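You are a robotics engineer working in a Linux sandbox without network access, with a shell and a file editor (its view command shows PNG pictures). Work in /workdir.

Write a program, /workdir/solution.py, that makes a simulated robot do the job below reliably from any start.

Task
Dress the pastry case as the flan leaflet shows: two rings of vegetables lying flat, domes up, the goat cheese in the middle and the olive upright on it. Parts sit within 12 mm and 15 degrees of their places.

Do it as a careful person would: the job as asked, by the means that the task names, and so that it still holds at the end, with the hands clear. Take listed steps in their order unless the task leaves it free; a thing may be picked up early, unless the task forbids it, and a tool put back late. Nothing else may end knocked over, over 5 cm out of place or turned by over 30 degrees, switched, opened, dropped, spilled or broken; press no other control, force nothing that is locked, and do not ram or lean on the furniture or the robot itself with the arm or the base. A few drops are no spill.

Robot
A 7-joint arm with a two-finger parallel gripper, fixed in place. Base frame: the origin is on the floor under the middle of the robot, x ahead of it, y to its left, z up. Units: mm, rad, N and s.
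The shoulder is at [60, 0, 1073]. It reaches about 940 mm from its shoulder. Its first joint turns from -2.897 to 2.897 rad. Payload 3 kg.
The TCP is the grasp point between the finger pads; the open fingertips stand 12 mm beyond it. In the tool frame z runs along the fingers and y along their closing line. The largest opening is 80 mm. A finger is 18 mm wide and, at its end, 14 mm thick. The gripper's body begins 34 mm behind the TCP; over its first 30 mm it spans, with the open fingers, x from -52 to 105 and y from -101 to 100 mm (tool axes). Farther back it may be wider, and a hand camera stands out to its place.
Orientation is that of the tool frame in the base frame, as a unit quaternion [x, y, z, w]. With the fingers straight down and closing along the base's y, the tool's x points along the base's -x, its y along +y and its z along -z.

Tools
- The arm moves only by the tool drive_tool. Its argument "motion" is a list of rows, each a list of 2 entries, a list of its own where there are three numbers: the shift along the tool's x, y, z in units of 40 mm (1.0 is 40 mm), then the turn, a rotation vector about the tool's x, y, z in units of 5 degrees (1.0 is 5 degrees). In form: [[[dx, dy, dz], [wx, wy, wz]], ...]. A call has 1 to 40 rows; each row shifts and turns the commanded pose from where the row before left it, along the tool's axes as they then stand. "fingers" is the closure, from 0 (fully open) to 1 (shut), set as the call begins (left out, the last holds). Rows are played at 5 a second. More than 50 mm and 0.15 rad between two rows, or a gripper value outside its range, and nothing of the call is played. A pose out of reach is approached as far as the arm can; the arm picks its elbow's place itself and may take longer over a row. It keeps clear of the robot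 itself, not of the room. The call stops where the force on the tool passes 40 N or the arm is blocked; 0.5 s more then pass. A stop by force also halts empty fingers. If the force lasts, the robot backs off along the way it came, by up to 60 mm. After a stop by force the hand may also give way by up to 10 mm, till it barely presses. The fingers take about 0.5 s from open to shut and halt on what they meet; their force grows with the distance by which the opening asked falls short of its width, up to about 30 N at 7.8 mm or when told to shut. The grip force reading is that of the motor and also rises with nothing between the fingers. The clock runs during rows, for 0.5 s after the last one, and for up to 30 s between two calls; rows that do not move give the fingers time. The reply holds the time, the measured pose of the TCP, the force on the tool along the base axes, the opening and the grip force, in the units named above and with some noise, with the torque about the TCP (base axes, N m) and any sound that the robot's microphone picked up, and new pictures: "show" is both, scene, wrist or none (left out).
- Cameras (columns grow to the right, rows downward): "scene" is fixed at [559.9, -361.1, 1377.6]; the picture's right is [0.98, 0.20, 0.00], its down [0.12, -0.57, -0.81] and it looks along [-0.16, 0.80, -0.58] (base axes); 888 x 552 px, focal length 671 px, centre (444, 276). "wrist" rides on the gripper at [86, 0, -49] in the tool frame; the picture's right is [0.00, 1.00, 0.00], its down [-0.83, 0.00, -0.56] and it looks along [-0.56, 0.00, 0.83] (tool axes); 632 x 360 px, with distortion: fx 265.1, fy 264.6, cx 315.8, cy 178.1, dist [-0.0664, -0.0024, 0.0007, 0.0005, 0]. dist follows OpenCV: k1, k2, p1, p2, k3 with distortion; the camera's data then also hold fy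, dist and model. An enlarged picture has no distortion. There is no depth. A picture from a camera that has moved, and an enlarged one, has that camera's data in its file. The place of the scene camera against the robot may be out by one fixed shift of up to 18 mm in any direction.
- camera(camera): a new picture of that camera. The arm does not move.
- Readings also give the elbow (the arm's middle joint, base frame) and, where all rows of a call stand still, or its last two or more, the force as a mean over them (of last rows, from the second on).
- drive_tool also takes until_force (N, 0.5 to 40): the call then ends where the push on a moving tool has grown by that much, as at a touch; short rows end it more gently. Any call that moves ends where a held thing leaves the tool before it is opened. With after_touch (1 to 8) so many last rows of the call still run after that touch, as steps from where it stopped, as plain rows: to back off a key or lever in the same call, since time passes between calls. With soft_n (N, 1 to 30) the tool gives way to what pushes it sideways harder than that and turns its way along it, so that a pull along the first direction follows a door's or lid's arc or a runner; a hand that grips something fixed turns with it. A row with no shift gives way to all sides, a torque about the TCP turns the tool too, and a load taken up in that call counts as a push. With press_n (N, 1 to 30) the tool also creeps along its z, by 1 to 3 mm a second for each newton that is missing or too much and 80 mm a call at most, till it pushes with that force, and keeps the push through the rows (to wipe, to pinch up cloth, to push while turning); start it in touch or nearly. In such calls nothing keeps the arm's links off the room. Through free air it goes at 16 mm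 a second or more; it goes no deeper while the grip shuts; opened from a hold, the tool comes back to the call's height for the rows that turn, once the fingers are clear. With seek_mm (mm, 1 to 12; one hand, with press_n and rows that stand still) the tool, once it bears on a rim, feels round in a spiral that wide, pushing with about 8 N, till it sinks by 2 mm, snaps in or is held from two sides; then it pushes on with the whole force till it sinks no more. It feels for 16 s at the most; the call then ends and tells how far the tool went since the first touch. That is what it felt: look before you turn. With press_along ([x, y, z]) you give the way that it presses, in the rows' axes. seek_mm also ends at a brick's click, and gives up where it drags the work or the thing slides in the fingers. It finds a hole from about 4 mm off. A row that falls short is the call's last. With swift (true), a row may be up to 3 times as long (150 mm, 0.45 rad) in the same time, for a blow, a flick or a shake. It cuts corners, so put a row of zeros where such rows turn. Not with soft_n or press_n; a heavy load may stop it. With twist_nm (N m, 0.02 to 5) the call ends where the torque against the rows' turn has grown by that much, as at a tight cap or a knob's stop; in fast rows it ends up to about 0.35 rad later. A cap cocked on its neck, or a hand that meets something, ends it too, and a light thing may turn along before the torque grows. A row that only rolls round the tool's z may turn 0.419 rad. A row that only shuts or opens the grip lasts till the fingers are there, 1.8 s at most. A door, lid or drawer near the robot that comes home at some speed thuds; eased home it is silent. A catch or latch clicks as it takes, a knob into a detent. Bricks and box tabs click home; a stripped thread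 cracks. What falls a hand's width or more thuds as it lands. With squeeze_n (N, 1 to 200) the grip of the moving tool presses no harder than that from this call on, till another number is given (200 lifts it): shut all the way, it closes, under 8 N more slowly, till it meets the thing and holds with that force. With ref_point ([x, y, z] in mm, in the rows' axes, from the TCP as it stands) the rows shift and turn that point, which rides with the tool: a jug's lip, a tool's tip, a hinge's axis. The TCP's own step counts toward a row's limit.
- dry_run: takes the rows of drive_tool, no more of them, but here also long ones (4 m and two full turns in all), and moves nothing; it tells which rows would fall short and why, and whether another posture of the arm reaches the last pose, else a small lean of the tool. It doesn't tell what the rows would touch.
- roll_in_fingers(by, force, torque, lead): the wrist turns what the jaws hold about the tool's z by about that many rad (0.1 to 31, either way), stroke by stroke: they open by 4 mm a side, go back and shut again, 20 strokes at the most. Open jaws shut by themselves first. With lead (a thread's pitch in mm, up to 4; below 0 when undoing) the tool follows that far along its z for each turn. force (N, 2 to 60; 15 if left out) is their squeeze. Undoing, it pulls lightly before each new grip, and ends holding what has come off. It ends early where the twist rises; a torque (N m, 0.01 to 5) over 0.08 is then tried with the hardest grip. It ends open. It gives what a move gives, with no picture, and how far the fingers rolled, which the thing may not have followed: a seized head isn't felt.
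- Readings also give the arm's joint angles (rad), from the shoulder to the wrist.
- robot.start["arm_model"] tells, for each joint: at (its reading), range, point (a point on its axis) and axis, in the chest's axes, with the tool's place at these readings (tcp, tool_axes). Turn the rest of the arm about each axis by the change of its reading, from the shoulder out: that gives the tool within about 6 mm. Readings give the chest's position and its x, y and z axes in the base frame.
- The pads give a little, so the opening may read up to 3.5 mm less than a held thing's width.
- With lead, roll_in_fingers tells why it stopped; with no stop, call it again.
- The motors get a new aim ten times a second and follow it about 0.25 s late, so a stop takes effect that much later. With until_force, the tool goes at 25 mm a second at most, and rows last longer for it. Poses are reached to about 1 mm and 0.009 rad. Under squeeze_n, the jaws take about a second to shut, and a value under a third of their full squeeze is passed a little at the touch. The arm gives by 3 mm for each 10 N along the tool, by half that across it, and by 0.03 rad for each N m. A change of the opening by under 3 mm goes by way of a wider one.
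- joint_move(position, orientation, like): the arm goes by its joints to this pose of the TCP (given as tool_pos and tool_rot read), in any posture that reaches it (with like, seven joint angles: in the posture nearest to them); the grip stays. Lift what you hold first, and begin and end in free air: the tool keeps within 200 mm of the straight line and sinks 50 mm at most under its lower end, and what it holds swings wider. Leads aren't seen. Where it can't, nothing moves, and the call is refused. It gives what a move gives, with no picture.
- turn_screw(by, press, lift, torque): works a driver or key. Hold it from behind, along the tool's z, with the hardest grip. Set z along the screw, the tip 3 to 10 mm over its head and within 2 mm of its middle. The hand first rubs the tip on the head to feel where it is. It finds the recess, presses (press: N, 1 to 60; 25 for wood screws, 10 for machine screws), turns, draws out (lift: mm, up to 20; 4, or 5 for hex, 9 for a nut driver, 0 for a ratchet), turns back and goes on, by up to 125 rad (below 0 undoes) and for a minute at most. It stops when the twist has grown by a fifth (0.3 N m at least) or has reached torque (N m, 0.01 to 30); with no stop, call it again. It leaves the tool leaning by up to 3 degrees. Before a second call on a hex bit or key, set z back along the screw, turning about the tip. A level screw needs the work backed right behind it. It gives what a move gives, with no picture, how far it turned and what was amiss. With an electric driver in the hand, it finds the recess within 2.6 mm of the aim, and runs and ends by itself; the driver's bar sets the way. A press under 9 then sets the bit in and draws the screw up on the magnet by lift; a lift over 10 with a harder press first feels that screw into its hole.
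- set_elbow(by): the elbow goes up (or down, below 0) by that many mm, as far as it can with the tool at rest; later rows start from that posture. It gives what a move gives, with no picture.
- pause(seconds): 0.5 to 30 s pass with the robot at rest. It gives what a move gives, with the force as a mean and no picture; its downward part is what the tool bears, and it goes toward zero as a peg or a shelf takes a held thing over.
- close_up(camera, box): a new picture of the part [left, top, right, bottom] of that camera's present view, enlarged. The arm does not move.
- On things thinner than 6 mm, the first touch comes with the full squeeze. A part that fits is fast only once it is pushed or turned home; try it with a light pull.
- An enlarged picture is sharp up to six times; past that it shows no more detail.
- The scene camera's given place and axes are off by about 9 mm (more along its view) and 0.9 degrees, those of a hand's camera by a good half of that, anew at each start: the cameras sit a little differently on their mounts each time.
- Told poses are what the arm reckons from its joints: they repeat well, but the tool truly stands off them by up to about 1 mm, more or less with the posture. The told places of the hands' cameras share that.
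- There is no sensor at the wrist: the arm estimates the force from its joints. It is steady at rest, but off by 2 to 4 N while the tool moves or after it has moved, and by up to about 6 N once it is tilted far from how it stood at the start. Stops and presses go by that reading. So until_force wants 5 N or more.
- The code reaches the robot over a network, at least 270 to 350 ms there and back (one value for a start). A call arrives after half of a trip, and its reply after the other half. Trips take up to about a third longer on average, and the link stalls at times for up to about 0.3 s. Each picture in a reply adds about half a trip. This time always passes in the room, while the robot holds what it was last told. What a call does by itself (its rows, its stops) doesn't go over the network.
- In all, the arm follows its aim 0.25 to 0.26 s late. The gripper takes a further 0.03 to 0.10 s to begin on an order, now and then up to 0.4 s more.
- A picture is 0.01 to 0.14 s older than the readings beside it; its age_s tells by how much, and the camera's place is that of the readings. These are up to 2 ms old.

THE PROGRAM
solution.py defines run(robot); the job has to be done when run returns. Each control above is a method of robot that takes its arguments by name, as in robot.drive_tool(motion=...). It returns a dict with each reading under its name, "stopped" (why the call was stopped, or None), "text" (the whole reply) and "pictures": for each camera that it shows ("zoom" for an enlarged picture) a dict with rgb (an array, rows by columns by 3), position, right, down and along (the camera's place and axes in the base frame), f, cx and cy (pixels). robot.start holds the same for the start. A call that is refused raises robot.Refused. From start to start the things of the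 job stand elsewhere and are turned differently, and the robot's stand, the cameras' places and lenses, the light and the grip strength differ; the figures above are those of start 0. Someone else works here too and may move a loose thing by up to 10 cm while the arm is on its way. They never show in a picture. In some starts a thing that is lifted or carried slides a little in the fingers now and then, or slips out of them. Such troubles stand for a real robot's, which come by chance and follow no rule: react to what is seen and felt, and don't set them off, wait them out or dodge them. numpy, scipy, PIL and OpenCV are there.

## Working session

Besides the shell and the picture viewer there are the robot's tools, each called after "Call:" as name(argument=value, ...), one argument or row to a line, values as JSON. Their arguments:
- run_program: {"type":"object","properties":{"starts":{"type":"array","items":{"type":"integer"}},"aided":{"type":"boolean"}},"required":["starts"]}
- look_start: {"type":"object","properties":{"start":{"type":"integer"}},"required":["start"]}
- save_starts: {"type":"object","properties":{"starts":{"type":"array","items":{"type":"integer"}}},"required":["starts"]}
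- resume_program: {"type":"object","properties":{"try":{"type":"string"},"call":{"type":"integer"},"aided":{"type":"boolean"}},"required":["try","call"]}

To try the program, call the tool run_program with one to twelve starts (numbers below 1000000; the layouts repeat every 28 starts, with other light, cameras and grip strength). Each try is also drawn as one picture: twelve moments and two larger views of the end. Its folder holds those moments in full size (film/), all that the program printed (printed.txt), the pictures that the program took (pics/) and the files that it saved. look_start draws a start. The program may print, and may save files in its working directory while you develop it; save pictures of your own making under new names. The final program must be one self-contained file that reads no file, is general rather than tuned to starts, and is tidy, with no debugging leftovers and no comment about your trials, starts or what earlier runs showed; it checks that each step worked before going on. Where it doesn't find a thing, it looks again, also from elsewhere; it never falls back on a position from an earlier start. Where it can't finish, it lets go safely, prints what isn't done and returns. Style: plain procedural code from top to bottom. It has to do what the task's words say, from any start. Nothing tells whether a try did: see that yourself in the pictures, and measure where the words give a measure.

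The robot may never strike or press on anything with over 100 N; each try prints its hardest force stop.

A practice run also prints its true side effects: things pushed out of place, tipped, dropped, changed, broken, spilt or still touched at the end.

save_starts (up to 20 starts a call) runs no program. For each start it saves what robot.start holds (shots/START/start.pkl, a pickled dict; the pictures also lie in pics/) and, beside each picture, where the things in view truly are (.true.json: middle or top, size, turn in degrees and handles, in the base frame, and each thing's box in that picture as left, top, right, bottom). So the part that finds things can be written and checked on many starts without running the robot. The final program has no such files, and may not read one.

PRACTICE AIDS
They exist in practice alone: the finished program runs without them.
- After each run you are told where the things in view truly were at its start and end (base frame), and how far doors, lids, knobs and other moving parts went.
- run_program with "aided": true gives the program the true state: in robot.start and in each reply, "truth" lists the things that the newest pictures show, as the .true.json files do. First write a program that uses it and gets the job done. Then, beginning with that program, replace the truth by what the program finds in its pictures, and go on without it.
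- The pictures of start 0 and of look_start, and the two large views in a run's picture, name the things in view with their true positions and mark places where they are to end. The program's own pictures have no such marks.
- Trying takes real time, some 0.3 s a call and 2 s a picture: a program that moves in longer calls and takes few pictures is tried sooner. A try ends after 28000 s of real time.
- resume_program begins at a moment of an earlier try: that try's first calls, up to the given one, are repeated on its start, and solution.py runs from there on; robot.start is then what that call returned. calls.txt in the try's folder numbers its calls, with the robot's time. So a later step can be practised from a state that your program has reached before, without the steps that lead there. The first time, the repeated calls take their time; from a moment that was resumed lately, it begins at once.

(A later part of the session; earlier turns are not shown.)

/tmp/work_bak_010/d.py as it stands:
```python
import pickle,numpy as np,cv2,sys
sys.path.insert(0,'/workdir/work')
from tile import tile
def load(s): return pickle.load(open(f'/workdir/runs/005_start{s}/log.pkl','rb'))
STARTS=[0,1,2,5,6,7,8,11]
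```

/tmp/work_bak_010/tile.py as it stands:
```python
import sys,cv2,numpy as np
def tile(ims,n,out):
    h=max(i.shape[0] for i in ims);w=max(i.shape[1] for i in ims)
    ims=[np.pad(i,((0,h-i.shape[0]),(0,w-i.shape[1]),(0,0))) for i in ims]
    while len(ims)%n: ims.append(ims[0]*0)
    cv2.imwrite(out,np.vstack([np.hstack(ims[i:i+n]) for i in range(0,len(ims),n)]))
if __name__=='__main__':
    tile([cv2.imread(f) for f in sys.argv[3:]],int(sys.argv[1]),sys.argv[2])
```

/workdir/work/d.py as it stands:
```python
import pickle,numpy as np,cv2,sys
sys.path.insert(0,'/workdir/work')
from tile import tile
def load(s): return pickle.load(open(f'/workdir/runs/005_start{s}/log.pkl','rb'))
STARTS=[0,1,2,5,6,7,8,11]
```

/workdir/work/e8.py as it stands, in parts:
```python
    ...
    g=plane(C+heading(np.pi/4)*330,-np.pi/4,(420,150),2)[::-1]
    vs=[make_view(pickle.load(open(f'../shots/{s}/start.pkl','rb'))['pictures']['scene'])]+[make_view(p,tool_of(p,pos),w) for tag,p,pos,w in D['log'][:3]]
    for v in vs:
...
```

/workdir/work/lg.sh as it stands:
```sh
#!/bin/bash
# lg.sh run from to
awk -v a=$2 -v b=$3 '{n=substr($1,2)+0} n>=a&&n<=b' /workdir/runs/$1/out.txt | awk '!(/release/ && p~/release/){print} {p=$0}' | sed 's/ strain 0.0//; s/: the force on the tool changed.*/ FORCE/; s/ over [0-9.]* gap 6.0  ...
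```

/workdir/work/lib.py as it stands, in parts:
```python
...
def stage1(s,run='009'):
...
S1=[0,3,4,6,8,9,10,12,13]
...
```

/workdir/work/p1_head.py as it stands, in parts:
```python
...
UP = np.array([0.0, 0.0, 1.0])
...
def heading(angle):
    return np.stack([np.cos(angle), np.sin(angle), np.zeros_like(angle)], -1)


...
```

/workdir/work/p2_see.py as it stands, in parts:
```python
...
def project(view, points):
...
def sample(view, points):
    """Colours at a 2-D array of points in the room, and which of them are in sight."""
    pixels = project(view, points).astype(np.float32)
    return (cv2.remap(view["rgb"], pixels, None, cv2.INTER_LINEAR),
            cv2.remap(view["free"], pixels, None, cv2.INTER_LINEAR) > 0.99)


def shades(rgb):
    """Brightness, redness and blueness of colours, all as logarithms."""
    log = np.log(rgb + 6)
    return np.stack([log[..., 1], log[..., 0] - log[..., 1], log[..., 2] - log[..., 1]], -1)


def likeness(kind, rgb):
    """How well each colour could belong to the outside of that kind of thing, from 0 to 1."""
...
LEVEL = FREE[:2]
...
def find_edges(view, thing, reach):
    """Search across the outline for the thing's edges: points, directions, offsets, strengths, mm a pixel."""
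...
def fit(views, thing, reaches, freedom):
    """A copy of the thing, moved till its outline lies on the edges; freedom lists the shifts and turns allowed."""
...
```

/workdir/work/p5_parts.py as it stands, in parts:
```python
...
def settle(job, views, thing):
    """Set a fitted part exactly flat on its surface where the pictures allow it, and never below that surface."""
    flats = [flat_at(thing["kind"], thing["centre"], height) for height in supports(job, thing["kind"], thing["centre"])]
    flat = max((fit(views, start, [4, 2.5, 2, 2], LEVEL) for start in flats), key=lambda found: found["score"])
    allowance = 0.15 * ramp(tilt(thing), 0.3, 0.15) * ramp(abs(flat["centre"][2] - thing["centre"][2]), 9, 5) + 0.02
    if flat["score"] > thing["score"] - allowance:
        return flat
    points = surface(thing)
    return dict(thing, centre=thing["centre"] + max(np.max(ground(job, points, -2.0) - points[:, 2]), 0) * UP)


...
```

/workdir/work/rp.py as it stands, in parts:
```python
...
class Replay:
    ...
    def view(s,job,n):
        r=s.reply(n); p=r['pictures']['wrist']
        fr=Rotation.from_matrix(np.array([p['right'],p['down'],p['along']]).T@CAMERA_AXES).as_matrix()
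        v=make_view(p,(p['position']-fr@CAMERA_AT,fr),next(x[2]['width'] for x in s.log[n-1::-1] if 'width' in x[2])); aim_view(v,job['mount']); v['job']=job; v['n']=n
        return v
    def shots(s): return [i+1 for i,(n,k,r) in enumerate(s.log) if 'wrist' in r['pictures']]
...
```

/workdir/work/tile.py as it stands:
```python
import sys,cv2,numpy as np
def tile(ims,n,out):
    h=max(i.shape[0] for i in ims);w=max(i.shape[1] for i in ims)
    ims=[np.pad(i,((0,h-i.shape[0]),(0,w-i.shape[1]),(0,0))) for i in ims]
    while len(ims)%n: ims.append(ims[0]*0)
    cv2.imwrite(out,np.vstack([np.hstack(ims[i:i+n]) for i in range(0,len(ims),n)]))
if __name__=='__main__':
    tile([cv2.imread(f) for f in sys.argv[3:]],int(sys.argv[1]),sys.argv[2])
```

```bash
cd /workdir/work; cat lib.py; cat summ.py; ls ../runs/012_start4 | head -20; ./lg.sh 012_start4 0 260 170
```

```text
import glob
for f in sorted(glob.glob('/workdir/work/p[0-9]_*.py')): exec(compile(open(f).read(),f,'exec'))
from d import *
CAMAX=np.array([[0,1,0],[-0.8269,0,-0.5625],[-0.5625,0,0.8269]])
def tool_of(pic,pos):
    Rc=np.array([pic['right'],pic['down'],pic['along']]); return np.array(pos,float),Rotation.from_matrix(Rc.T@CAMAX).as_matrix()
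def kind_of(t):
    for k in list(COUNT)+['case']:
        if k in t['name']: return k
def draw(view,things,scale=1,box=None):
    im=cv2.resize(view['rgb'][...,::-1]*(0.6+0.4*view['free'][...,None]),None,fx=scale,fy=scale,interpolation=cv2.INTER_CUBIC).clip(0,255).astype('u1').copy()
    for t in things:
        if not in_sight(view,t): continue
        p=(project(view,outline(view,t)[0])+.5)*scale-.5
        for q in p: cv2.circle(im,tuple(np.rint(q).astype(int)),0 if scale<2 else 1,(255,255,0),-1)
        q=(project(view,np.array([t['centre'],t['centre']+t['axis']*20]))+.5)*scale-.5
        cv2.line(im,tuple(np.rint(q[0]).astype(int)),tuple(np.rint(q[1]).astype(int)),(255,0,0),1)
    return im
def crop(view,t,n=220,w=70):
    c=project(view,t['centre']); s=n/(w/np.linalg.norm(t['centre']-view['place'])*view['focal'][0])
    M=np.array([[s,0,n/2-s*c[0]],[0,s,n/2-s*c[1]]])
    im=cv2.warpAffine(view['rgb'][...,::-1]*(0.6+0.4*view['free'][...,None]),M,(n,n),flags=cv2.INTER_CUBIC).clip(0,255).astype('u1').copy()
    p=project(view,outline(view,t)[0])*s+M[:,2]
    for q in p: cv2.circle(im,tuple(np.rint(q).astype(int)),1,(255,255,0),-1)
    cv2.putText(im,'%s %.2f %d z%.0f'%(t['kind'][:3],t['score'],np.degrees(angle_between(t['axis'],UP)),t['centre'][2]),(2,12),0,0.45,(255,255,255),1)
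    return im
def crop_e(view,t,reach=3,n=220,w=70):
    im=crop(view,t,n,w)
    c=project(view,t['centre']); s=n/(w/np.linalg.norm(t['centre']-view['place'])*view['focal'][0])
    sp,o,f,st,_=find_edges(view,t,reach)
    if len(sp):
        for q,k in zip((project(view,sp+o*f[:,None])-c)*s+n/2,st):
            if k>0.05: cv2.circle(im,tuple(np.rint(q).astype(int)),2 if k>.5 else 1,(0,255,255) if k>.5 else (255,0,255),-1)
    return im
np.set_printoptions(precision=2,suppress=True,linewidth=170)
DBG=[]
def stage1(s,run='009'):
    D=pickle.load(open(f'/workdir/runs/{run}_start{s}/log.pkl','rb')); job=D['job']; vs=[]; T={}
    import os
    if os.path.exists(f'mount{s}.pkl'): g=pickle.load(open(f'mount{s}.pkl','rb'))[1]; job['mount']=g[:6]; job['fill']=g[6]
    for tag,p,w,tr in D['log']:
        if tag=='find': continue
        fr=Rotation.from_matrix(np.array([p['right'],p['down'],p['along']]).T@CAMERA_AXES).as_matrix()
        v=make_view(p,(p['position']-fr@CAMERA_AT,fr),w); aim_view(v,job['mount']); v['tag']=tag; vs.append(v)
        for t in tr or []: T[tuple(t['centre'])]=t
    if 'fill' in job: map_table(job,vs,np.append(job['case']['centre'][:2],job['fill']))
    for v in vs: v['job']=job
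    return job,vs,list(T.values())
S1=[0,3,4,6,8,9,10,12,13]
def note(*x,job=None):
    if VERBOSE: print(*x)
VERBOSE=False
def show(t): return "%s(%.0f,%.0f,%.1f|%d|%.2f)" % (t["kind"][:3], *t["centre"], np.degrees(tilt(t)), t["score"])
def show_pose(p, f):
    l, y, t = lean_and_yaw(p, f)
    return "yaw %.0f lean %.0f strain %.1f" % (np.degrees(y), np.degrees(length(l)), strain(p, f))
import sys,re
for r in sys.argv[1:]:
    L=open(f'/workdir/runs/{r}/out.txt').read().strip().split('\n'); print('##',r,L[-1]); o=[]
    for l in L:
        n=l[1:l.index(']')]
        if '=== place' in l: w=l.split(); o.append(f'| {n}:{w[4][:3]}{w[3]}'+(f'.{w[6]}' if w[6]!='0' else ''))
        for k in ('searched','LOST','stock','final'):
            if f'] {k}' in l: o.append(k.upper()[:5])
        m=re.search(r'\] case .* \[(.*)\]$',l)
        if m and max(abs(float(x)) for x in m.group(1).split())>3: o.append('CASE'+m.group(1))
        m=re.search(r'held (\S+) -> (\S+) .* turn (\S+)',l)
        if m and float(m.group(2))>max(.35,1.5*float(m.group(1))): o.append('slid(%s)'%m.group(3))
        if '] drive' in l and 'None' not in l: o.append('STOP')
    print(' '.join(o))
calls.txt
film
film.png
jobs.pkl
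log.pkl
out.txt
pics
printed.txt
solution.py
[9] table cas(505,378,771.0|0|0.27) [504.5 382.7 745. ] [874.5 334.5] -44.92 0.039 leaflet 0.81
[19] mount [-2.4 -1.  -5.4] [-16.9  -0.    0.6] [770.9]
[19] table cas(508,381,787.9|0|0.51) [508.2 382.3 761.9] [855.  328.5] -44.88 0.038 leaflet 0.73
[37] stock aub(848,118,770.4|0|0.78) aub(778,277,770.4|0|0.77) aub(789,157,770.4|0|0.75) aub(741,90,770.4|0|0.74) che(791,376,757.9|0|0.77) cou(223,502,770.4|0|0.89) cou(
[37] mount [-1.7 -0.6 -5.8] [-15.3  -2.8   0.3] [770.8]
[37] table cas(509,381,787.8|0|0.53) [508.5 381.3 761.8] [856.5 328.5] -44.88 0.036 leaflet 0.71
[37] stock aub(848,118,770.4|0|0.84) aub(789,157,770.4|0|0.80) aub(778,277,770.4|0|0.79) aub(741,89,770.4|0|0.77) che(791,376,757.9|0|0.79) cou(383,655,770.4|0|0.91) cou(
[39] case cas(508,381,787.8|0|0.44) [-0.5 -0.5  0. ]
[39] in case 1 | 20
[39] === place 0 tomato try 0 clock 77.3
[39] grip tom(405,542,772.3|0|0.93) cost -4.8 yaw 45 lean 0
[41] grip tom(405,542,772.3|0|0.91) cost -6.0 yaw 60 lean 0
[43] grip tom(405,543,772.3|0|0.89) cost -6.3 yaw 60 lean 0
[47] shut 37.4 3.7 [0.0, -0.2, 0.9]
[49] held 0.48 -> 0.60 [ 0.5 -0.   4.3] [-0.6  0.   1.2] turn 5
[49] release cost -12.1 gap 5.0 room 3.0 miss 0.0 lift 0.0 flat -0 slant 0 yaw 120 lean 0
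[50] drive 10 [ 0.   0.2 -1.9] stopped in row 10: the held thing left the tool; the commanded pose is now the measured one
[50] LOST OR MISSED [576.2 314.  811.7] 20.7
[54] case cas(509,381,787.8|0|0.58) [ 0.5 -0.   0. ]
[54] in case 1 | 20
[60] searched [576.2 314.  770.8] oni(480,163,765.9|33|0.87) tom(567,325,781.3|0|0.96) oni(723,340,770.4|0|0.90) oni(638,199,770.4|0|0.80) 20
[60] === place 0 tomato try 1 clock 120.7
[60] grip tom(567,325,781.3|0|0.96) cost -4.8 yaw 135 lean 0
[62] grip tom(567,326,781.3|0|0.95) cost -6.0 yaw 120 lean 0
[64] grip tom(567,326,781.3|0|0.95) cost -6.3 yaw 120 lean 0
[68] shut 37.1 3.6 [-0.7, -1.0, -0.2]
[70] held 0.74 -> 0.88 [-0.3 -0.   3.8] [ 0.2  0.  -0.5] turn -4
[70] release cost -12.3 gap 5.0 room 3.0 miss 0.0 lift 0.0 flat 0 slant 0 yaw 125 lean 0
[72] held 0.71 -> 0.82 [-0.3 -0.   3.8] [ 0.2 -0.  -0.5] turn -2
[73] down [0.6 0.3 0.7] [-0.5, 1.0, 0.6] 37.1
[78] case cas(509,381,787.8|0|0.57) [ 0.3 -0.3  0. ]
[78] in case 1 | 20
[78] === place 1 tomato try 0 clock 154.3
[78] grip tom(448,605,772.3|0|0.88) cost -4.8 yaw 128 lean 0
[80] grip tom(449,604,772.3|0|0.85) cost -6.0 yaw 113 lean 0
[82] grip tom(448,604,772.3|0|0.88) cost -6.3 yaw 112 lean 0
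[86] shut 38.2 2.3 [-0.4, 0.4, 0.0]
[88] held 0.70 -> 0.82 [-0.1  0.   4.8] [-0.1 -0.  -0.6] turn -1
[88] release cost -12.1 gap 5.0 room 3.0 miss 0.0 lift 0.0 flat -0 slant 0 yaw 60 lean 0
[90] held 0.60 -> 0.66 [-0.1  0.   4.8] [-0.4 -0.   0.4] turn 2
[92] case cas(508,381,787.8|0|0.42) [-0.4 -0.1  0. ]
[92] in case 1 | 19
[92] release cost -12.3 gap 5.0 room 3.0 miss 0.0 lift 0.0 flat -0 slant 0 yaw 60 lean 0
[94] held 0.67 -> 0.67 [-0.1  0.   4.8] [-0.1 -0.  -0.4] turn -2
[96] case cas(508,381,787.8|0|0.41) [-0.1 -0.3  0. ]
[96] in case 1 | 19
[96] release cost -12.3 gap 5.0 room 3.0 miss 0.0 lift 0.0 flat -0 slant 0 yaw 60 lean 0
[98] held 0.64 -> 0.68 [-0.1  0.   4.8] [-0.2 -0.  -0.3] turn -2
[100] case cas(508,381,787.8|0|0.39) [-0.2 -0.   0. ]
[100] in case 1 | 19
[100] release cost -12.3 gap 5.0 room 3.0 miss 0.0 lift 0.0 flat -0 slant 0 yaw 60 lean 0
[102] held 0.61 -> 0.66 [-0.1  0.   4.8] [-0.2 -0.  -0.3] turn -1
[104] case cas(508,381,787.8|0|0.42) [-0.1 -0.1  0. ]
[104] in case 1 | 19
[104] release cost -12.3 gap 5.0 room 3.0 miss 0.0 lift 0.0 flat -0 slant 0 yaw 60 lean 0
[105] down [ 0.2 -0.1 -0.7] [-1.5, 0.1, 1.1] 38.2
[110] case cas(509,381,787.8|0|0.44) [0.2 0.2 0. ]
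[110] in case 1 | 20
[110] === place 2 tomato try 0 clock 216.8
[110] grip tom(323,483,772.3|0|0.98) cost -4.8 yaw 60 lean 0
[112] grip tom(323,483,772.3|0|0.90) cost -6.0 yaw 75 lean 0
[114] grip tom(323,483,772.3|0|0.89) cost -6.3 yaw 75 lean 0
[118] shut 38.2 2.6 [-1.7, 1.0, 2.3]
[120] held 0.59 -> 0.84 [-0.6  0.   5.2] [-0.1 -0.  -0.8] turn -2
[120] release cost -12.2 gap 5.0 room 3.0 miss 0.0 lift 0.0 flat -0 slant 0 yaw 120 lean 0
[122] held 0.58 -> 0.81 [-0.6  0.   5.2] [ 0.2  0.  -1.1] turn -2
[123] down [0.2 0.5 0.5] [-1.3, 0.2, 1.0] 38.2
[128] case cas(509,381,787.8|0|0.52) [0.4 0.1 0. ]
[128] in case 1 | 20
[128] === place 3 tomato try 0 clock 251.4
[128] grip tom(263,409,772.3|0|0.94) cost -4.8 yaw 120 lean 0
[130] grip tom(263,409,772.3|0|0.85) cost -6.0 yaw 105 lean 0
[132] grip tom(263,409,772.3|0|0.87) cost -6.3 yaw 105 lean 0
[136] shut 37.8 3.4 [-1.0, 0.9, 1.1]
[138] held 0.61 -> 0.90 [-0.3  0.   4.6] [-0.4 -0.  -0.6] turn -2
[138] release cost -12.2 gap 5.0 room 3.0 miss 0.0 lift 0.0 flat 0 slant 0 yaw 60 lean 0
[140] held 0.43 -> 0.55 [-0.3  0.   4.6] [-0.3  0.   1.5] turn 8
[141] down [ 0.3 -0.5  0.6] [-0.8, 0.0, 2.1] 37.8
[146] case cas(508,381,787.8|0|0.42) [-0.3 -0.   0. ]
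[146] in case 1 | 20
[146] === place 4 courgette try 0 clock 287.0
[146] grip cou(512,642,758.4|0|0.85) cost -3.3 yaw 60 lean 8
[147] drive 11 [-0.2 -0.1 -2. ] None
[148] grip cou(512,642,758.4|0|0.89) cost -4.4 yaw 52 lean 8
[150] grip cou(512,642,758.4|0|0.85) cost -4.8 yaw 53 lean 8
[154] shut 36.7 4.5 [-1.9, 1.4, 0.3]
[156] held 0.23 -> 0.60 [ 0.1 -0.  12. ] [ 0.6 -0.  -2.5] turn -1
[156] release cost -10.2 gap 5.0 room 3.0 miss 4.5 lift 0.0 flat -7 slant 0 yaw 15 lean 7
[158] held 0.73 -> 0.75 [ 0.7 -0.   9.5] [ 0.4 -0.   0. ] turn 0
[160] case cas(520,389,787.8|0|0.25) [11.8  7.9  0. ]
[162] case cas(509,381,787.8|0|0.42) [ 0.1 -0.1  0. ]
[162] in case 1 | 19
[162] release cost -10.4 gap 4.3 room 3.0 miss 2.8 lift 0.0 flat -7 slant 0 yaw 10 lean 7
[164] held 0.78 -> 0.82 [ 0.7 -0.   9.5] [0.3 0.  0.1] turn 1
[166] case cas(523,380,787.8|0|0.31) [14.7 -1.2  0. ]
[168] case cas(508,381,787.8|0|0.32) [-0.3 -0.1  0. ]
[170] case cas(508,382,787.8|0|0.33) [-0.7  0.9  0. ]
[170] in case 1 | 19
[170] release cost -10.5 gap 4.3 room 3.0 miss 2.8 lift 0.0 flat -7 slant 0 yaw 10 lean 7
[172] held 0.78 -> 0.82 [ 0.7 -0.   9.5] [0.3 0.  0.1] turn 1
[174] case cas(523,380,787.8|0|0.31) [14.5 -0.6  0. ]
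[176] case cas(508,381,787.8|0|0.32) [-0.1 -0.2  0. ]
[178] case cas(508,382,787.8|0|0.32) [-0.7  0.9  0. ]
[178] in case 1 | 19
[178] release cost -10.6 gap 4.4 room 3.0 miss 2.8 lift 0.0 flat -7 slant 0 yaw 10 lean 7
[180] held 0.76 -> 0.82 [ 0.7 -0.   9.5] [0.  0.  0.5] turn 0
[182] case cas(523,380,787.8|0|0.31) [14.3 -1.2  0. ]
[184] case cas(508,381,787.8|0|0.32) [-0.6 -0.1  0. ]
[186] case cas(508,381,787.8|0|0.32) [-0.8  0.3  0. ]
[186] in case 1 | 19
[186] release cost -10.6 gap 4.4 room 3.0 miss 2.8 lift 0.0 flat -7 slant 0 yaw 10 lean 7
[188] down [-1.3  0.8  0.5] [-1.0, 0.8, 3.0] 36.7
[193] case cas(508,381,787.8|0|0.30) [-0.4  0.3  0. ]
[195] case cas(508,381,787.8|0|0.35) [-0.5 -0.2  0. ]
[195] in case 1 | 20
[195] === place 5 courgette try 0 clock 380.2
[195] grip cou(383,655,770.4|0|0.91) cost -4.8 yaw 38 lean 0
[197] grip cou(382,656,770.4|0|0.94) cost -6.0 yaw 53 lean 0
[199] grip cou(383,656,770.4|0|0.84) cost -6.3 yaw 53 lean 0
[203] shut 36.7 4.3 [-0.4, -1.0, 2.6]
[205] held 0.63 -> 0.69 [-0.1 -0.  12. ] [ 0.7  0.  -0.8] turn 1
[205] release cost -11.0 gap 4.5 room 3.0 miss 2.0 lift 0.0 flat -0 slant 0 yaw 100 lean 0
[207] held 0.67 -> 0.72 [-0.1 -0.  12. ] [ 0.9 -0.  -1.1] turn 0
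[208] down [0.7 1.  0.3] [-1.4, 0.6, 1.6] 36.7
[213] case cas(509,381,787.8|0|0.46) [0.7 0.1 0. ]
[213] in case 1 | 20
[213] === place 6 courgette try 0 clock 413.7
[213] grip cou(223,502,770.4|0|0.90) cost -4.8 yaw 98 lean 0
[215] grip cou(223,503,770.4|0|0.94) cost -6.0 yaw 112 lean 0
[217] grip cou(222,503,770.4|0|0.93) cost -6.3 yaw 112 lean 0
[221] shut 36.7 4.2 [-0.3, 0.8, 0.5]
[223] held 0.74 -> 0.78 [-0.1  0.  12.3] [ 1.4  0.  -1.3] turn 0
[223] release cost -11.0 gap 4.7 room 3.0 miss 2.0 lift 0.0 flat -0 slant 0 yaw 190 lean 0
[225] held 0.55 -> 0.59 [-0.1  0.  12.3] [ 1.2 -0.  -1. ] turn 1
[226] down [-0.2  0.5  1. ] [-0.6, 0.5, 0.8] 36.7
[231] case cas(509,381,787.8|0|0.46) [0.6 0.2 0. ]
[231] in case 1 | 20
[231] === place 7 courgette try 0 clock 449.1
[231] grip cou(334,615,770.4|0|0.86) cost -4.8 yaw 187 lean 0
[233] grip cou(334,615,770.4|0|0.94) cost -6.0 yaw 172 lean 0
[235] grip cou(334,614,770.4|0|0.90) cost -6.3 yaw 172 lean 0
[239] shut 36.3 4.5 [0.4, 1.0, 0.8]
[241] held 0.77 -> 0.82 [ 0.8  0.  12.1] [ 1.5  0.  -0.8] turn 1
[241] release cost -11.0 gap 5.0 room 3.0 miss 2.8 lift 0.0 flat 0 slant 0 yaw 105 lean 0
[243] held 0.54 -> 0.58 [ 0.8  0.  12.1] [0.9 0.  0.1] turn 1
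[244] down [-0.6  0.6 -0.5] [-0.4, -0.3, 1.3] 36.3
[249] case cas(509,382,787.8|0|0.43) [0.7 0.6 0. ]
[249] in case 1 | 20
[249] === place 8 aubergine try 0 clock 483.6
[249] grip aub(778,277,770.4|0|0.79) cost -4.2 yaw 105 lean 0 strain 0.2
[251] grip aub(778,277,770.4|0|0.91) cost -5.4 yaw 90 lean 0 strain 0.2
[253] grip aub(778,277,770.4|0|0.93) cost -5.6 yaw 90 lean 0 strain 0.2
[257] shut 38.2 4.3 [0.1, 1.7, -1.6]
[259] held 0.64 -> 0.71 [-0.5  0.  11.8] [ 1.  -0.  -1.4] turn -1
[259] release cost -4.1 gap 1.3 room 3.0 miss 5.7 lift 0.0 flat 0 slant 0 yaw 55 lean 0
```

View /workdir/runs/012_start4/film.png

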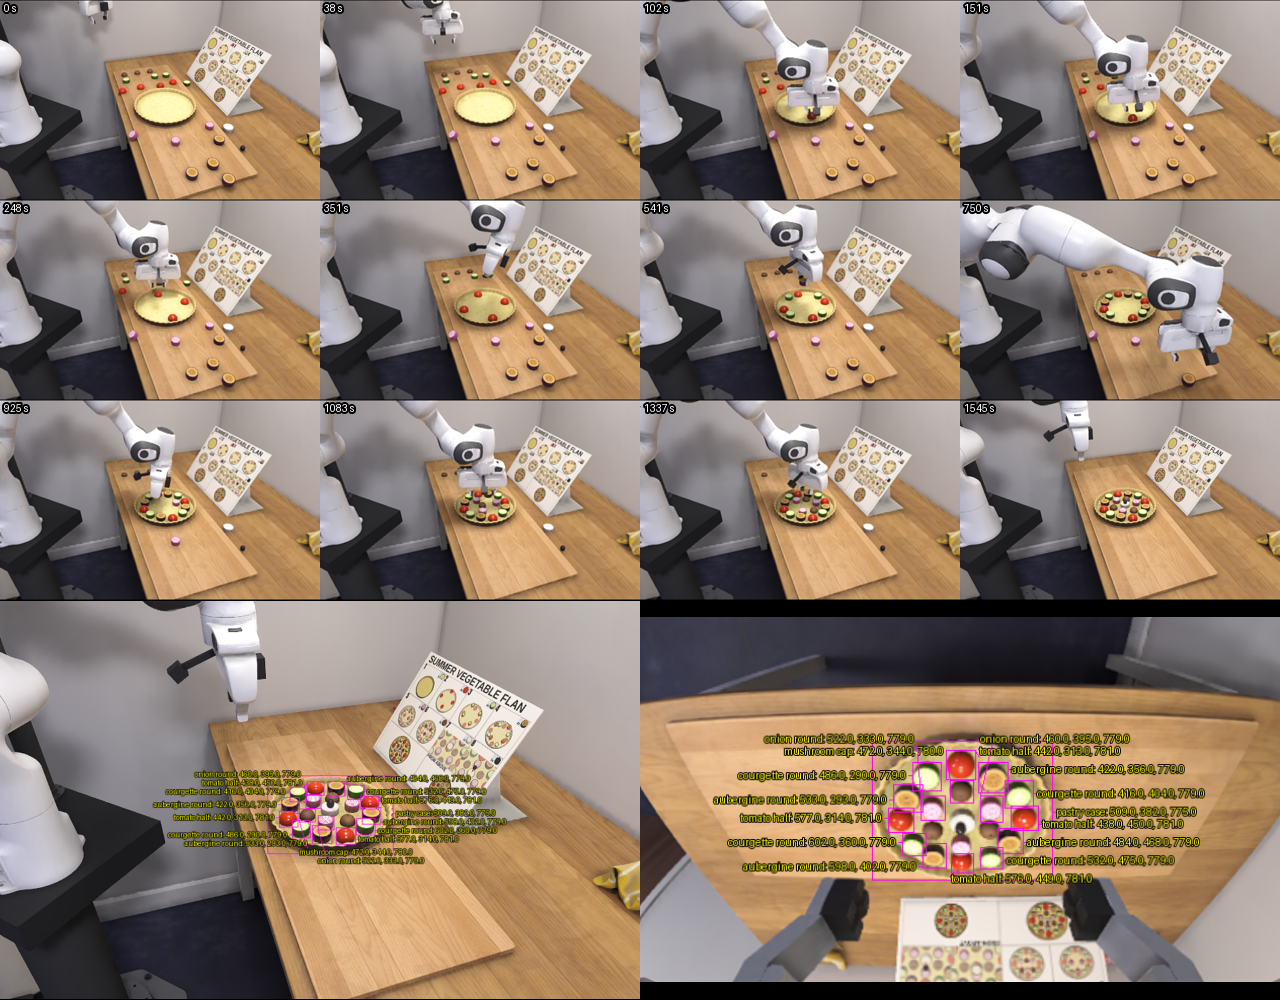

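```bash
cd /workdir/work; cat > e33.py <<'E'
from rp import *
import sys
def rim_im(v,t,reach=4,s=1.5):
    im=cv2.resize(v['rgb'][...,::-1],None,fx=s,fy=s,interpolation=cv2.INTER_CUBIC).clip(0,255).astype('u1').copy()
    sp,o,f,st,_=find_edges(v,t,reach)
    for q in project(v,sp): cv2.circle(im,tuple(np.rint((q+.5)*s-.5).astype(int)),0,(255,255,0),-1)
    for q,k in zip(project(v,sp+o*f[:,None]),st):
        if k>0.05: cv2.circle(im,tuple(np.rint((q+.5)*s-.5).astype(int)),1,(0,0,255) if k>.5 else (255,0,255),-1)
    cv2.putText(im,'%d %.2f'%(v['n'],fit([v],t,[4],LEVEL)['score']),(5,20),0,.6,(255,255,255),2)
    return im
if __name__=='__main__':
    R=Replay(sys.argv[1]); ims=[]
    for n in map(int,sys.argv[2:]):
        job=R.job(max(n,40)); v=R.view(job,n); ims.append(rim_im(v,job['case']))
    cv2.imwrite('t.png',np.vstack([np.hstack(ims[i:i+2]) for i in range(0,len(ims),2)]))
E
rm -f t.png; python e33.py 012_start4 39 166 158 90
```

```text
(no output)
```

View /workdir/work/t.png

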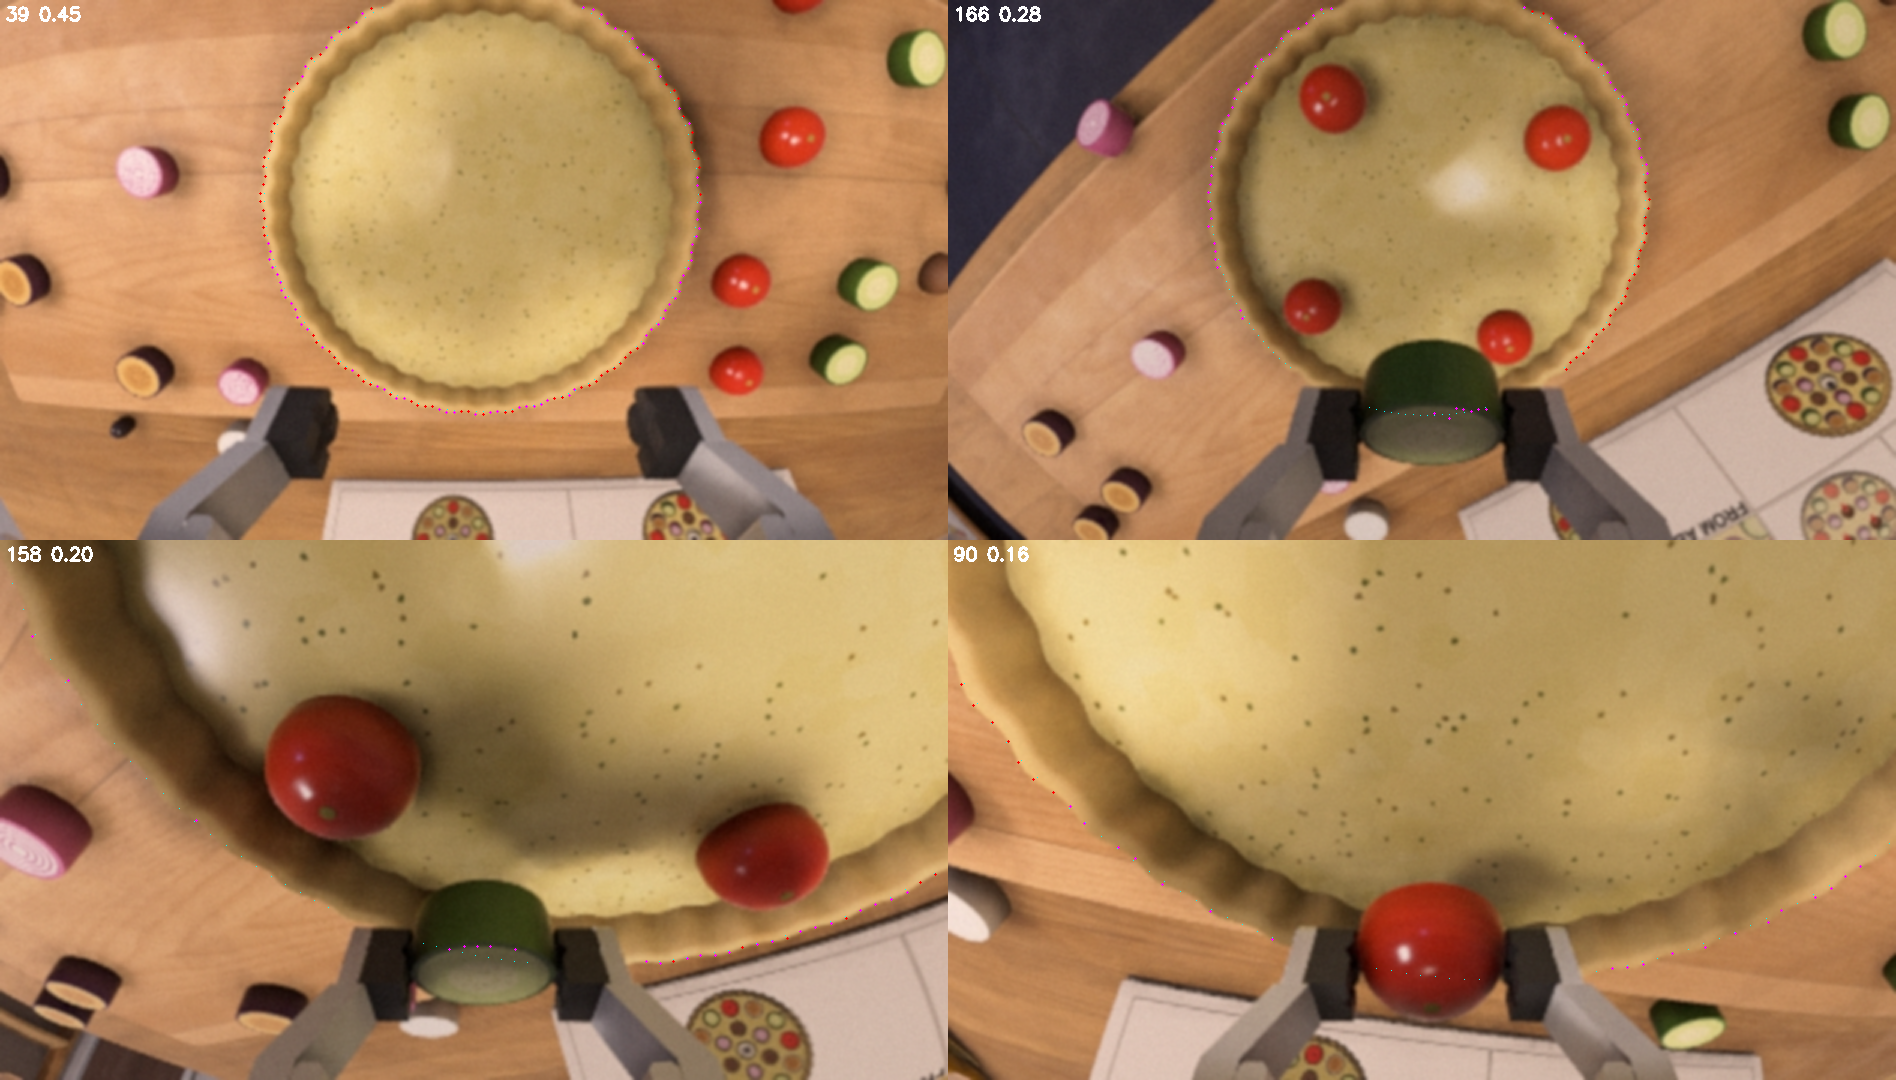

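```bash
cd /workdir/work; cat > e34.py <<'E'
from rp import *
def stats(job,vs,name):
    c=job['case']['centre']; b=job['board']
    t=np.arange(90)*np.pi/45
    def med(pts):
        o=[]
        for v in vs:
            rgb,seen=sample(v,pts); o.append(shades(rgb)[seen])
        o=np.concatenate(o); return np.median(o,0)
    fill=med(c-17*UP+np.array([20,40,60,80,100])[:,None,None]*heading(t))
    rim=med(c+np.array([129.5,131])[:,None,None]*heading(t))
    wood=med(c-26*UP+np.array([150,158])[:,None,None]*heading(t))
    lf=job['leaflet']; u=heading(lf['angle']); w=heading(lf['angle']+np.pi/2)*np.cos(np.radians(60))+UP*np.sin(np.radians(60))
    pts=lf['foot']+np.arange(-180,180,5)[None,:,None]*u+np.arange(8,100,5)[:,None,None]*w
    o=[]
    for v in vs:
        rgb,seen=sample(v,pts); o.append(shades(rgb)[seen&(likeness('paper',rgb)>.1)])
    pap=np.median(np.concatenate(o),0)
    print(name,'fill',fill,'rim-fill',(rim-fill)[1:],'wood-fill',(wood-fill)[1:],'paper-fill',(pap-fill)[1:],'k %.2f %.2f'%(rim[1]+.55*rim[2],wood[1]+.55*wood[2]))
for s in S1:
    job,vs,T=stage1(s); stats(job,vs[:9],'009_%d'%s)
for s in (0,1,2,3,4,5,7,9):
    R=Replay('012_start%d'%s); job=R.job(45); stats(job,[R.view(job,n) for n in R.shots()[:4]],'012_%d'%s)
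for s in (1,6,8):
    R=Replay('011_start%d'%s); job=R.job(45); stats(job,[R.view(job,n) for n in R.shots()[:4]],'011_%d'%s)
E
python e34.py; ls ../shots | tr '\n' ' '
```

```text
009_0 fill [ 5.52  0.01 -0.26] rim-fill [ 0.12 -0.13] wood-fill [ 0.21 -0.11] paper-fill [0.03 0.23] k -0.08 0.02
009_3 fill [ 5.5   0.04 -0.24] rim-fill [ 0.11 -0.16] wood-fill [ 0.23 -0.13] paper-fill [0.04 0.18] k -0.07 0.06
009_4 fill [ 5.42  0.1  -0.33] rim-fill [ 0.12 -0.11] wood-fill [ 0.2  -0.09] paper-fill [0.02 0.24] k -0.02 0.08
009_6 fill [ 5.56  0.   -0.2 ] rim-fill [ 0.08 -0.19] wood-fill [ 0.18 -0.15] paper-fill [0.   0.17] k -0.13 -0.01
009_8 fill [ 5.28  0.12 -0.4 ] rim-fill [ 0.1  -0.04] wood-fill [ 0.16 -0.01] paper-fill [-0.01  0.33] k -0.03 0.06
009_9 fill [ 5.48  0.03 -0.3 ] rim-fill [ 0.1  -0.11] wood-fill [ 0.19 -0.07] paper-fill [0.01 0.25] k -0.09 0.02
009_10 fill [ 5.49  0.02 -0.28] rim-fill [ 0.09 -0.08] wood-fill [ 0.16 -0.04] paper-fill [-0.01  0.27] k -0.09 0.00
009_12 fill [ 5.38 -0.01 -0.28] rim-fill [ 0.12 -0.11] wood-fill [ 0.2  -0.09] paper-fill [0.02 0.25] k -0.10 -0.01
009_13 fill [ 5.56  0.   -0.3 ] rim-fill [ 0.14 -0.11] wood-fill [ 0.23 -0.07] paper-fill [0.04 0.26] k -0.08 0.02
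012_0 fill [ 5.56  0.   -0.23] rim-fill [ 0.13 -0.15] wood-fill [ 0.24 -0.12] paper-fill [0.04 0.19] k -0.08 0.05
012_1 fill [ 5.52  0.01 -0.16] rim-fill [ 0.11 -0.19] wood-fill [ 0.22 -0.14] paper-fill [0.04 0.14] k -0.07 0.06
012_2 fill [ 5.45  0.06 -0.36] rim-fill [ 0.12 -0.07] wood-fill [ 0.2  -0.02] paper-fill [0.  0.3] k -0.06 0.05
012_3 fill [ 5.53  0.03 -0.15] rim-fill [ 0.11 -0.24] wood-fill [ 0.24 -0.19] paper-fill [0.03 0.1 ] k -0.08 0.08
012_4 fill [ 5.42  0.09 -0.29] rim-fill [ 0.13 -0.15] wood-fill [ 0.23 -0.1 ] paper-fill [0.04 0.2 ] k -0.02 0.10
012_5 fill [ 5.41  0.08 -0.37] rim-fill [ 0.1  -0.05] wood-fill [0.18 0.02] paper-fill [-0.    0.31] k -0.05 0.07
012_7 fill [ 5.37  0.07 -0.35] rim-fill [ 0.12 -0.08] wood-fill [ 0.19 -0.03] paper-fill [0.01 0.28] k -0.05 0.06
012_9 fill [ 5.56  0.   -0.24] rim-fill [ 0.13 -0.17] wood-fill [ 0.22 -0.11] paper-fill [0.04 0.18] k -0.09 0.03
011_1 fill [ 5.52  0.02 -0.16] rim-fill [ 0.11 -0.19] wood-fill [ 0.22 -0.14] paper-fill [0.03 0.14] k -0.07 0.06
011_6 fill [ 5.56  0.   -0.1 ] rim-fill [ 0.06 -0.28] wood-fill [ 0.19 -0.22] paper-fill [0.   0.07] k -0.15 0.01
011_8 fill [ 5.35  0.1  -0.39] rim-fill [ 0.11 -0.06] wood-fill [0.19 0.  ] paper-fill [0.   0.32] k -0.03 0.08
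0 1 10 11 12 13 2 3 4 5 6 7 8 9 
```

Call:
save_starts(
  starts=[28,29,30,31,32,33,34,35,36,37,38,39,40,41,56,57,58,59,60,61],
)

```text
shots/28: start.pkl, pics/000_scene.true.json, pics/000_wrist.true.json
shots/29: start.pkl, pics/000_scene.true.json, pics/000_wrist.true.json
shots/30: start.pkl, pics/000_scene.true.json, pics/000_wrist.true.json
shots/31: start.pkl, pics/000_scene.true.json, pics/000_wrist.true.json
shots/32: start.pkl, pics/000_scene.true.json, pics/000_wrist.true.json
shots/33: start.pkl, pics/000_scene.true.json, pics/000_wrist.true.json
shots/34: start.pkl, pics/000_scene.true.json, pics/000_wrist.true.json
shots/35: start.pkl, pics/000_scene.true.json, pics/000_wrist.true.json
shots/36: start.pkl, pics/000_scene.true.json, pics/000_wrist.true.json
shots/37: start.pkl, pics/000_scene.true.json, pics/000_wrist.true.json
shots/38: start.pkl, pics/000_scene.true.json, pics/000_wrist.true.json
shots/39: start.pkl, pics/000_scene.true.json, pics/000_wrist.true.json
shots/40: start.pkl, pics/000_scene.true.json, pics/000_wrist.true.json
shots/41: start.pkl, pics/000_scene.true.json, pics/000_wrist.true.json
shots/56: start.pkl, pics/000_scene.true.json, pics/000_wrist.true.json
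shots/57: start.pkl, pics/000_scene.true.json, pics/000_wrist.true.json
shots/58: start.pkl, pics/000_scene.true.json, pics/000_wrist.true.json
shots/59: start.pkl, pics/000_scene.true.json, pics/000_wrist.true.json
shots/60: start.pkl, pics/000_scene.true.json, pics/000_wrist.true.json
shots/61: start.pkl, pics/000_scene.true.json, pics/000_wrist.true.json
```

Call:
save_starts(
  starts=[62,63,64,65,66,67,68,69,84,85,86,87,88,89,90,91,92,93,94,95],
)

```text
shots/62: start.pkl, pics/000_scene.true.json, pics/000_wrist.true.json
shots/63: start.pkl, pics/000_scene.true.json, pics/000_wrist.true.json
shots/64: start.pkl, pics/000_scene.true.json, pics/000_wrist.true.json
shots/65: start.pkl, pics/000_scene.true.json, pics/000_wrist.true.json
shots/66: start.pkl, pics/000_scene.true.json, pics/000_wrist.true.json
shots/67: start.pkl, pics/000_scene.true.json, pics/000_wrist.true.json
shots/68: start.pkl, pics/000_scene.true.json, pics/000_wrist.true.json
shots/69: start.pkl, pics/000_scene.true.json, pics/000_wrist.true.json
shots/84: start.pkl, pics/000_scene.true.json, pics/000_wrist.true.json
shots/85: start.pkl, pics/000_scene.true.json, pics/000_wrist.true.json
shots/86: start.pkl, pics/000_scene.true.json, pics/000_wrist.true.json
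shots/87: start.pkl, pics/000_scene.true.json, pics/000_wrist.true.json
shots/88: start.pkl, pics/000_scene.true.json, pics/000_wrist.true.json
shots/89: start.pkl, pics/000_scene.true.json, pics/000_wrist.true.json
shots/90: start.pkl, pics/000_scene.true.json, pics/000_wrist.true.json
shots/91: start.pkl, pics/000_scene.true.json, pics/000_wrist.true.json
shots/92: start.pkl, pics/000_scene.true.json, pics/000_wrist.true.json
shots/93: start.pkl, pics/000_scene.true.json, pics/000_wrist.true.json
shots/94: start.pkl, pics/000_scene.true.json, pics/000_wrist.true.json
shots/95: start.pkl, pics/000_scene.true.json, pics/000_wrist.true.json
```

```bash
cd /workdir/work; cat d.py; cat > e35.py <<'E'
from lib import *
import os
S=sorted(int(x) for x in os.listdir('../shots'))
ims=[];ims2=[]
for s in S:
    st=pickle.load(open(f'../shots/{s}/start.pkl','rb'))
    im=cv2.resize(st['pictures']['wrist']['rgb'][...,::-1],(210,120),interpolation=cv2.INTER_AREA).copy(); cv2.putText(im,str(s),(2,14),0,.5,(0,255,255),1); ims.append(im)
    im=cv2.resize(st['pictures']['scene']['rgb'][...,::-1],(210,130),interpolation=cv2.INTER_AREA).copy(); cv2.putText(im,str(s),(2,14),0,.5,(0,255,255),1); ims2.append(im)
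a=np.vstack([np.hstack(ims[i:i+9]) for i in range(0,54,9)]); b=np.vstack([np.hstack(ims2[i:i+9]) for i in range(0,54,9)])
cv2.imwrite('t.png',np.vstack([a,b]))
E
rm -f t.png; python e35.py
```

```text
import pickle,numpy as np,cv2,sys
sys.path.insert(0,'/workdir/work')
from tile import tile
def load(s): return pickle.load(open(f'/workdir/runs/005_start{s}/log.pkl','rb'))
STARTS=[0,1,2,5,6,7,8,11]
```

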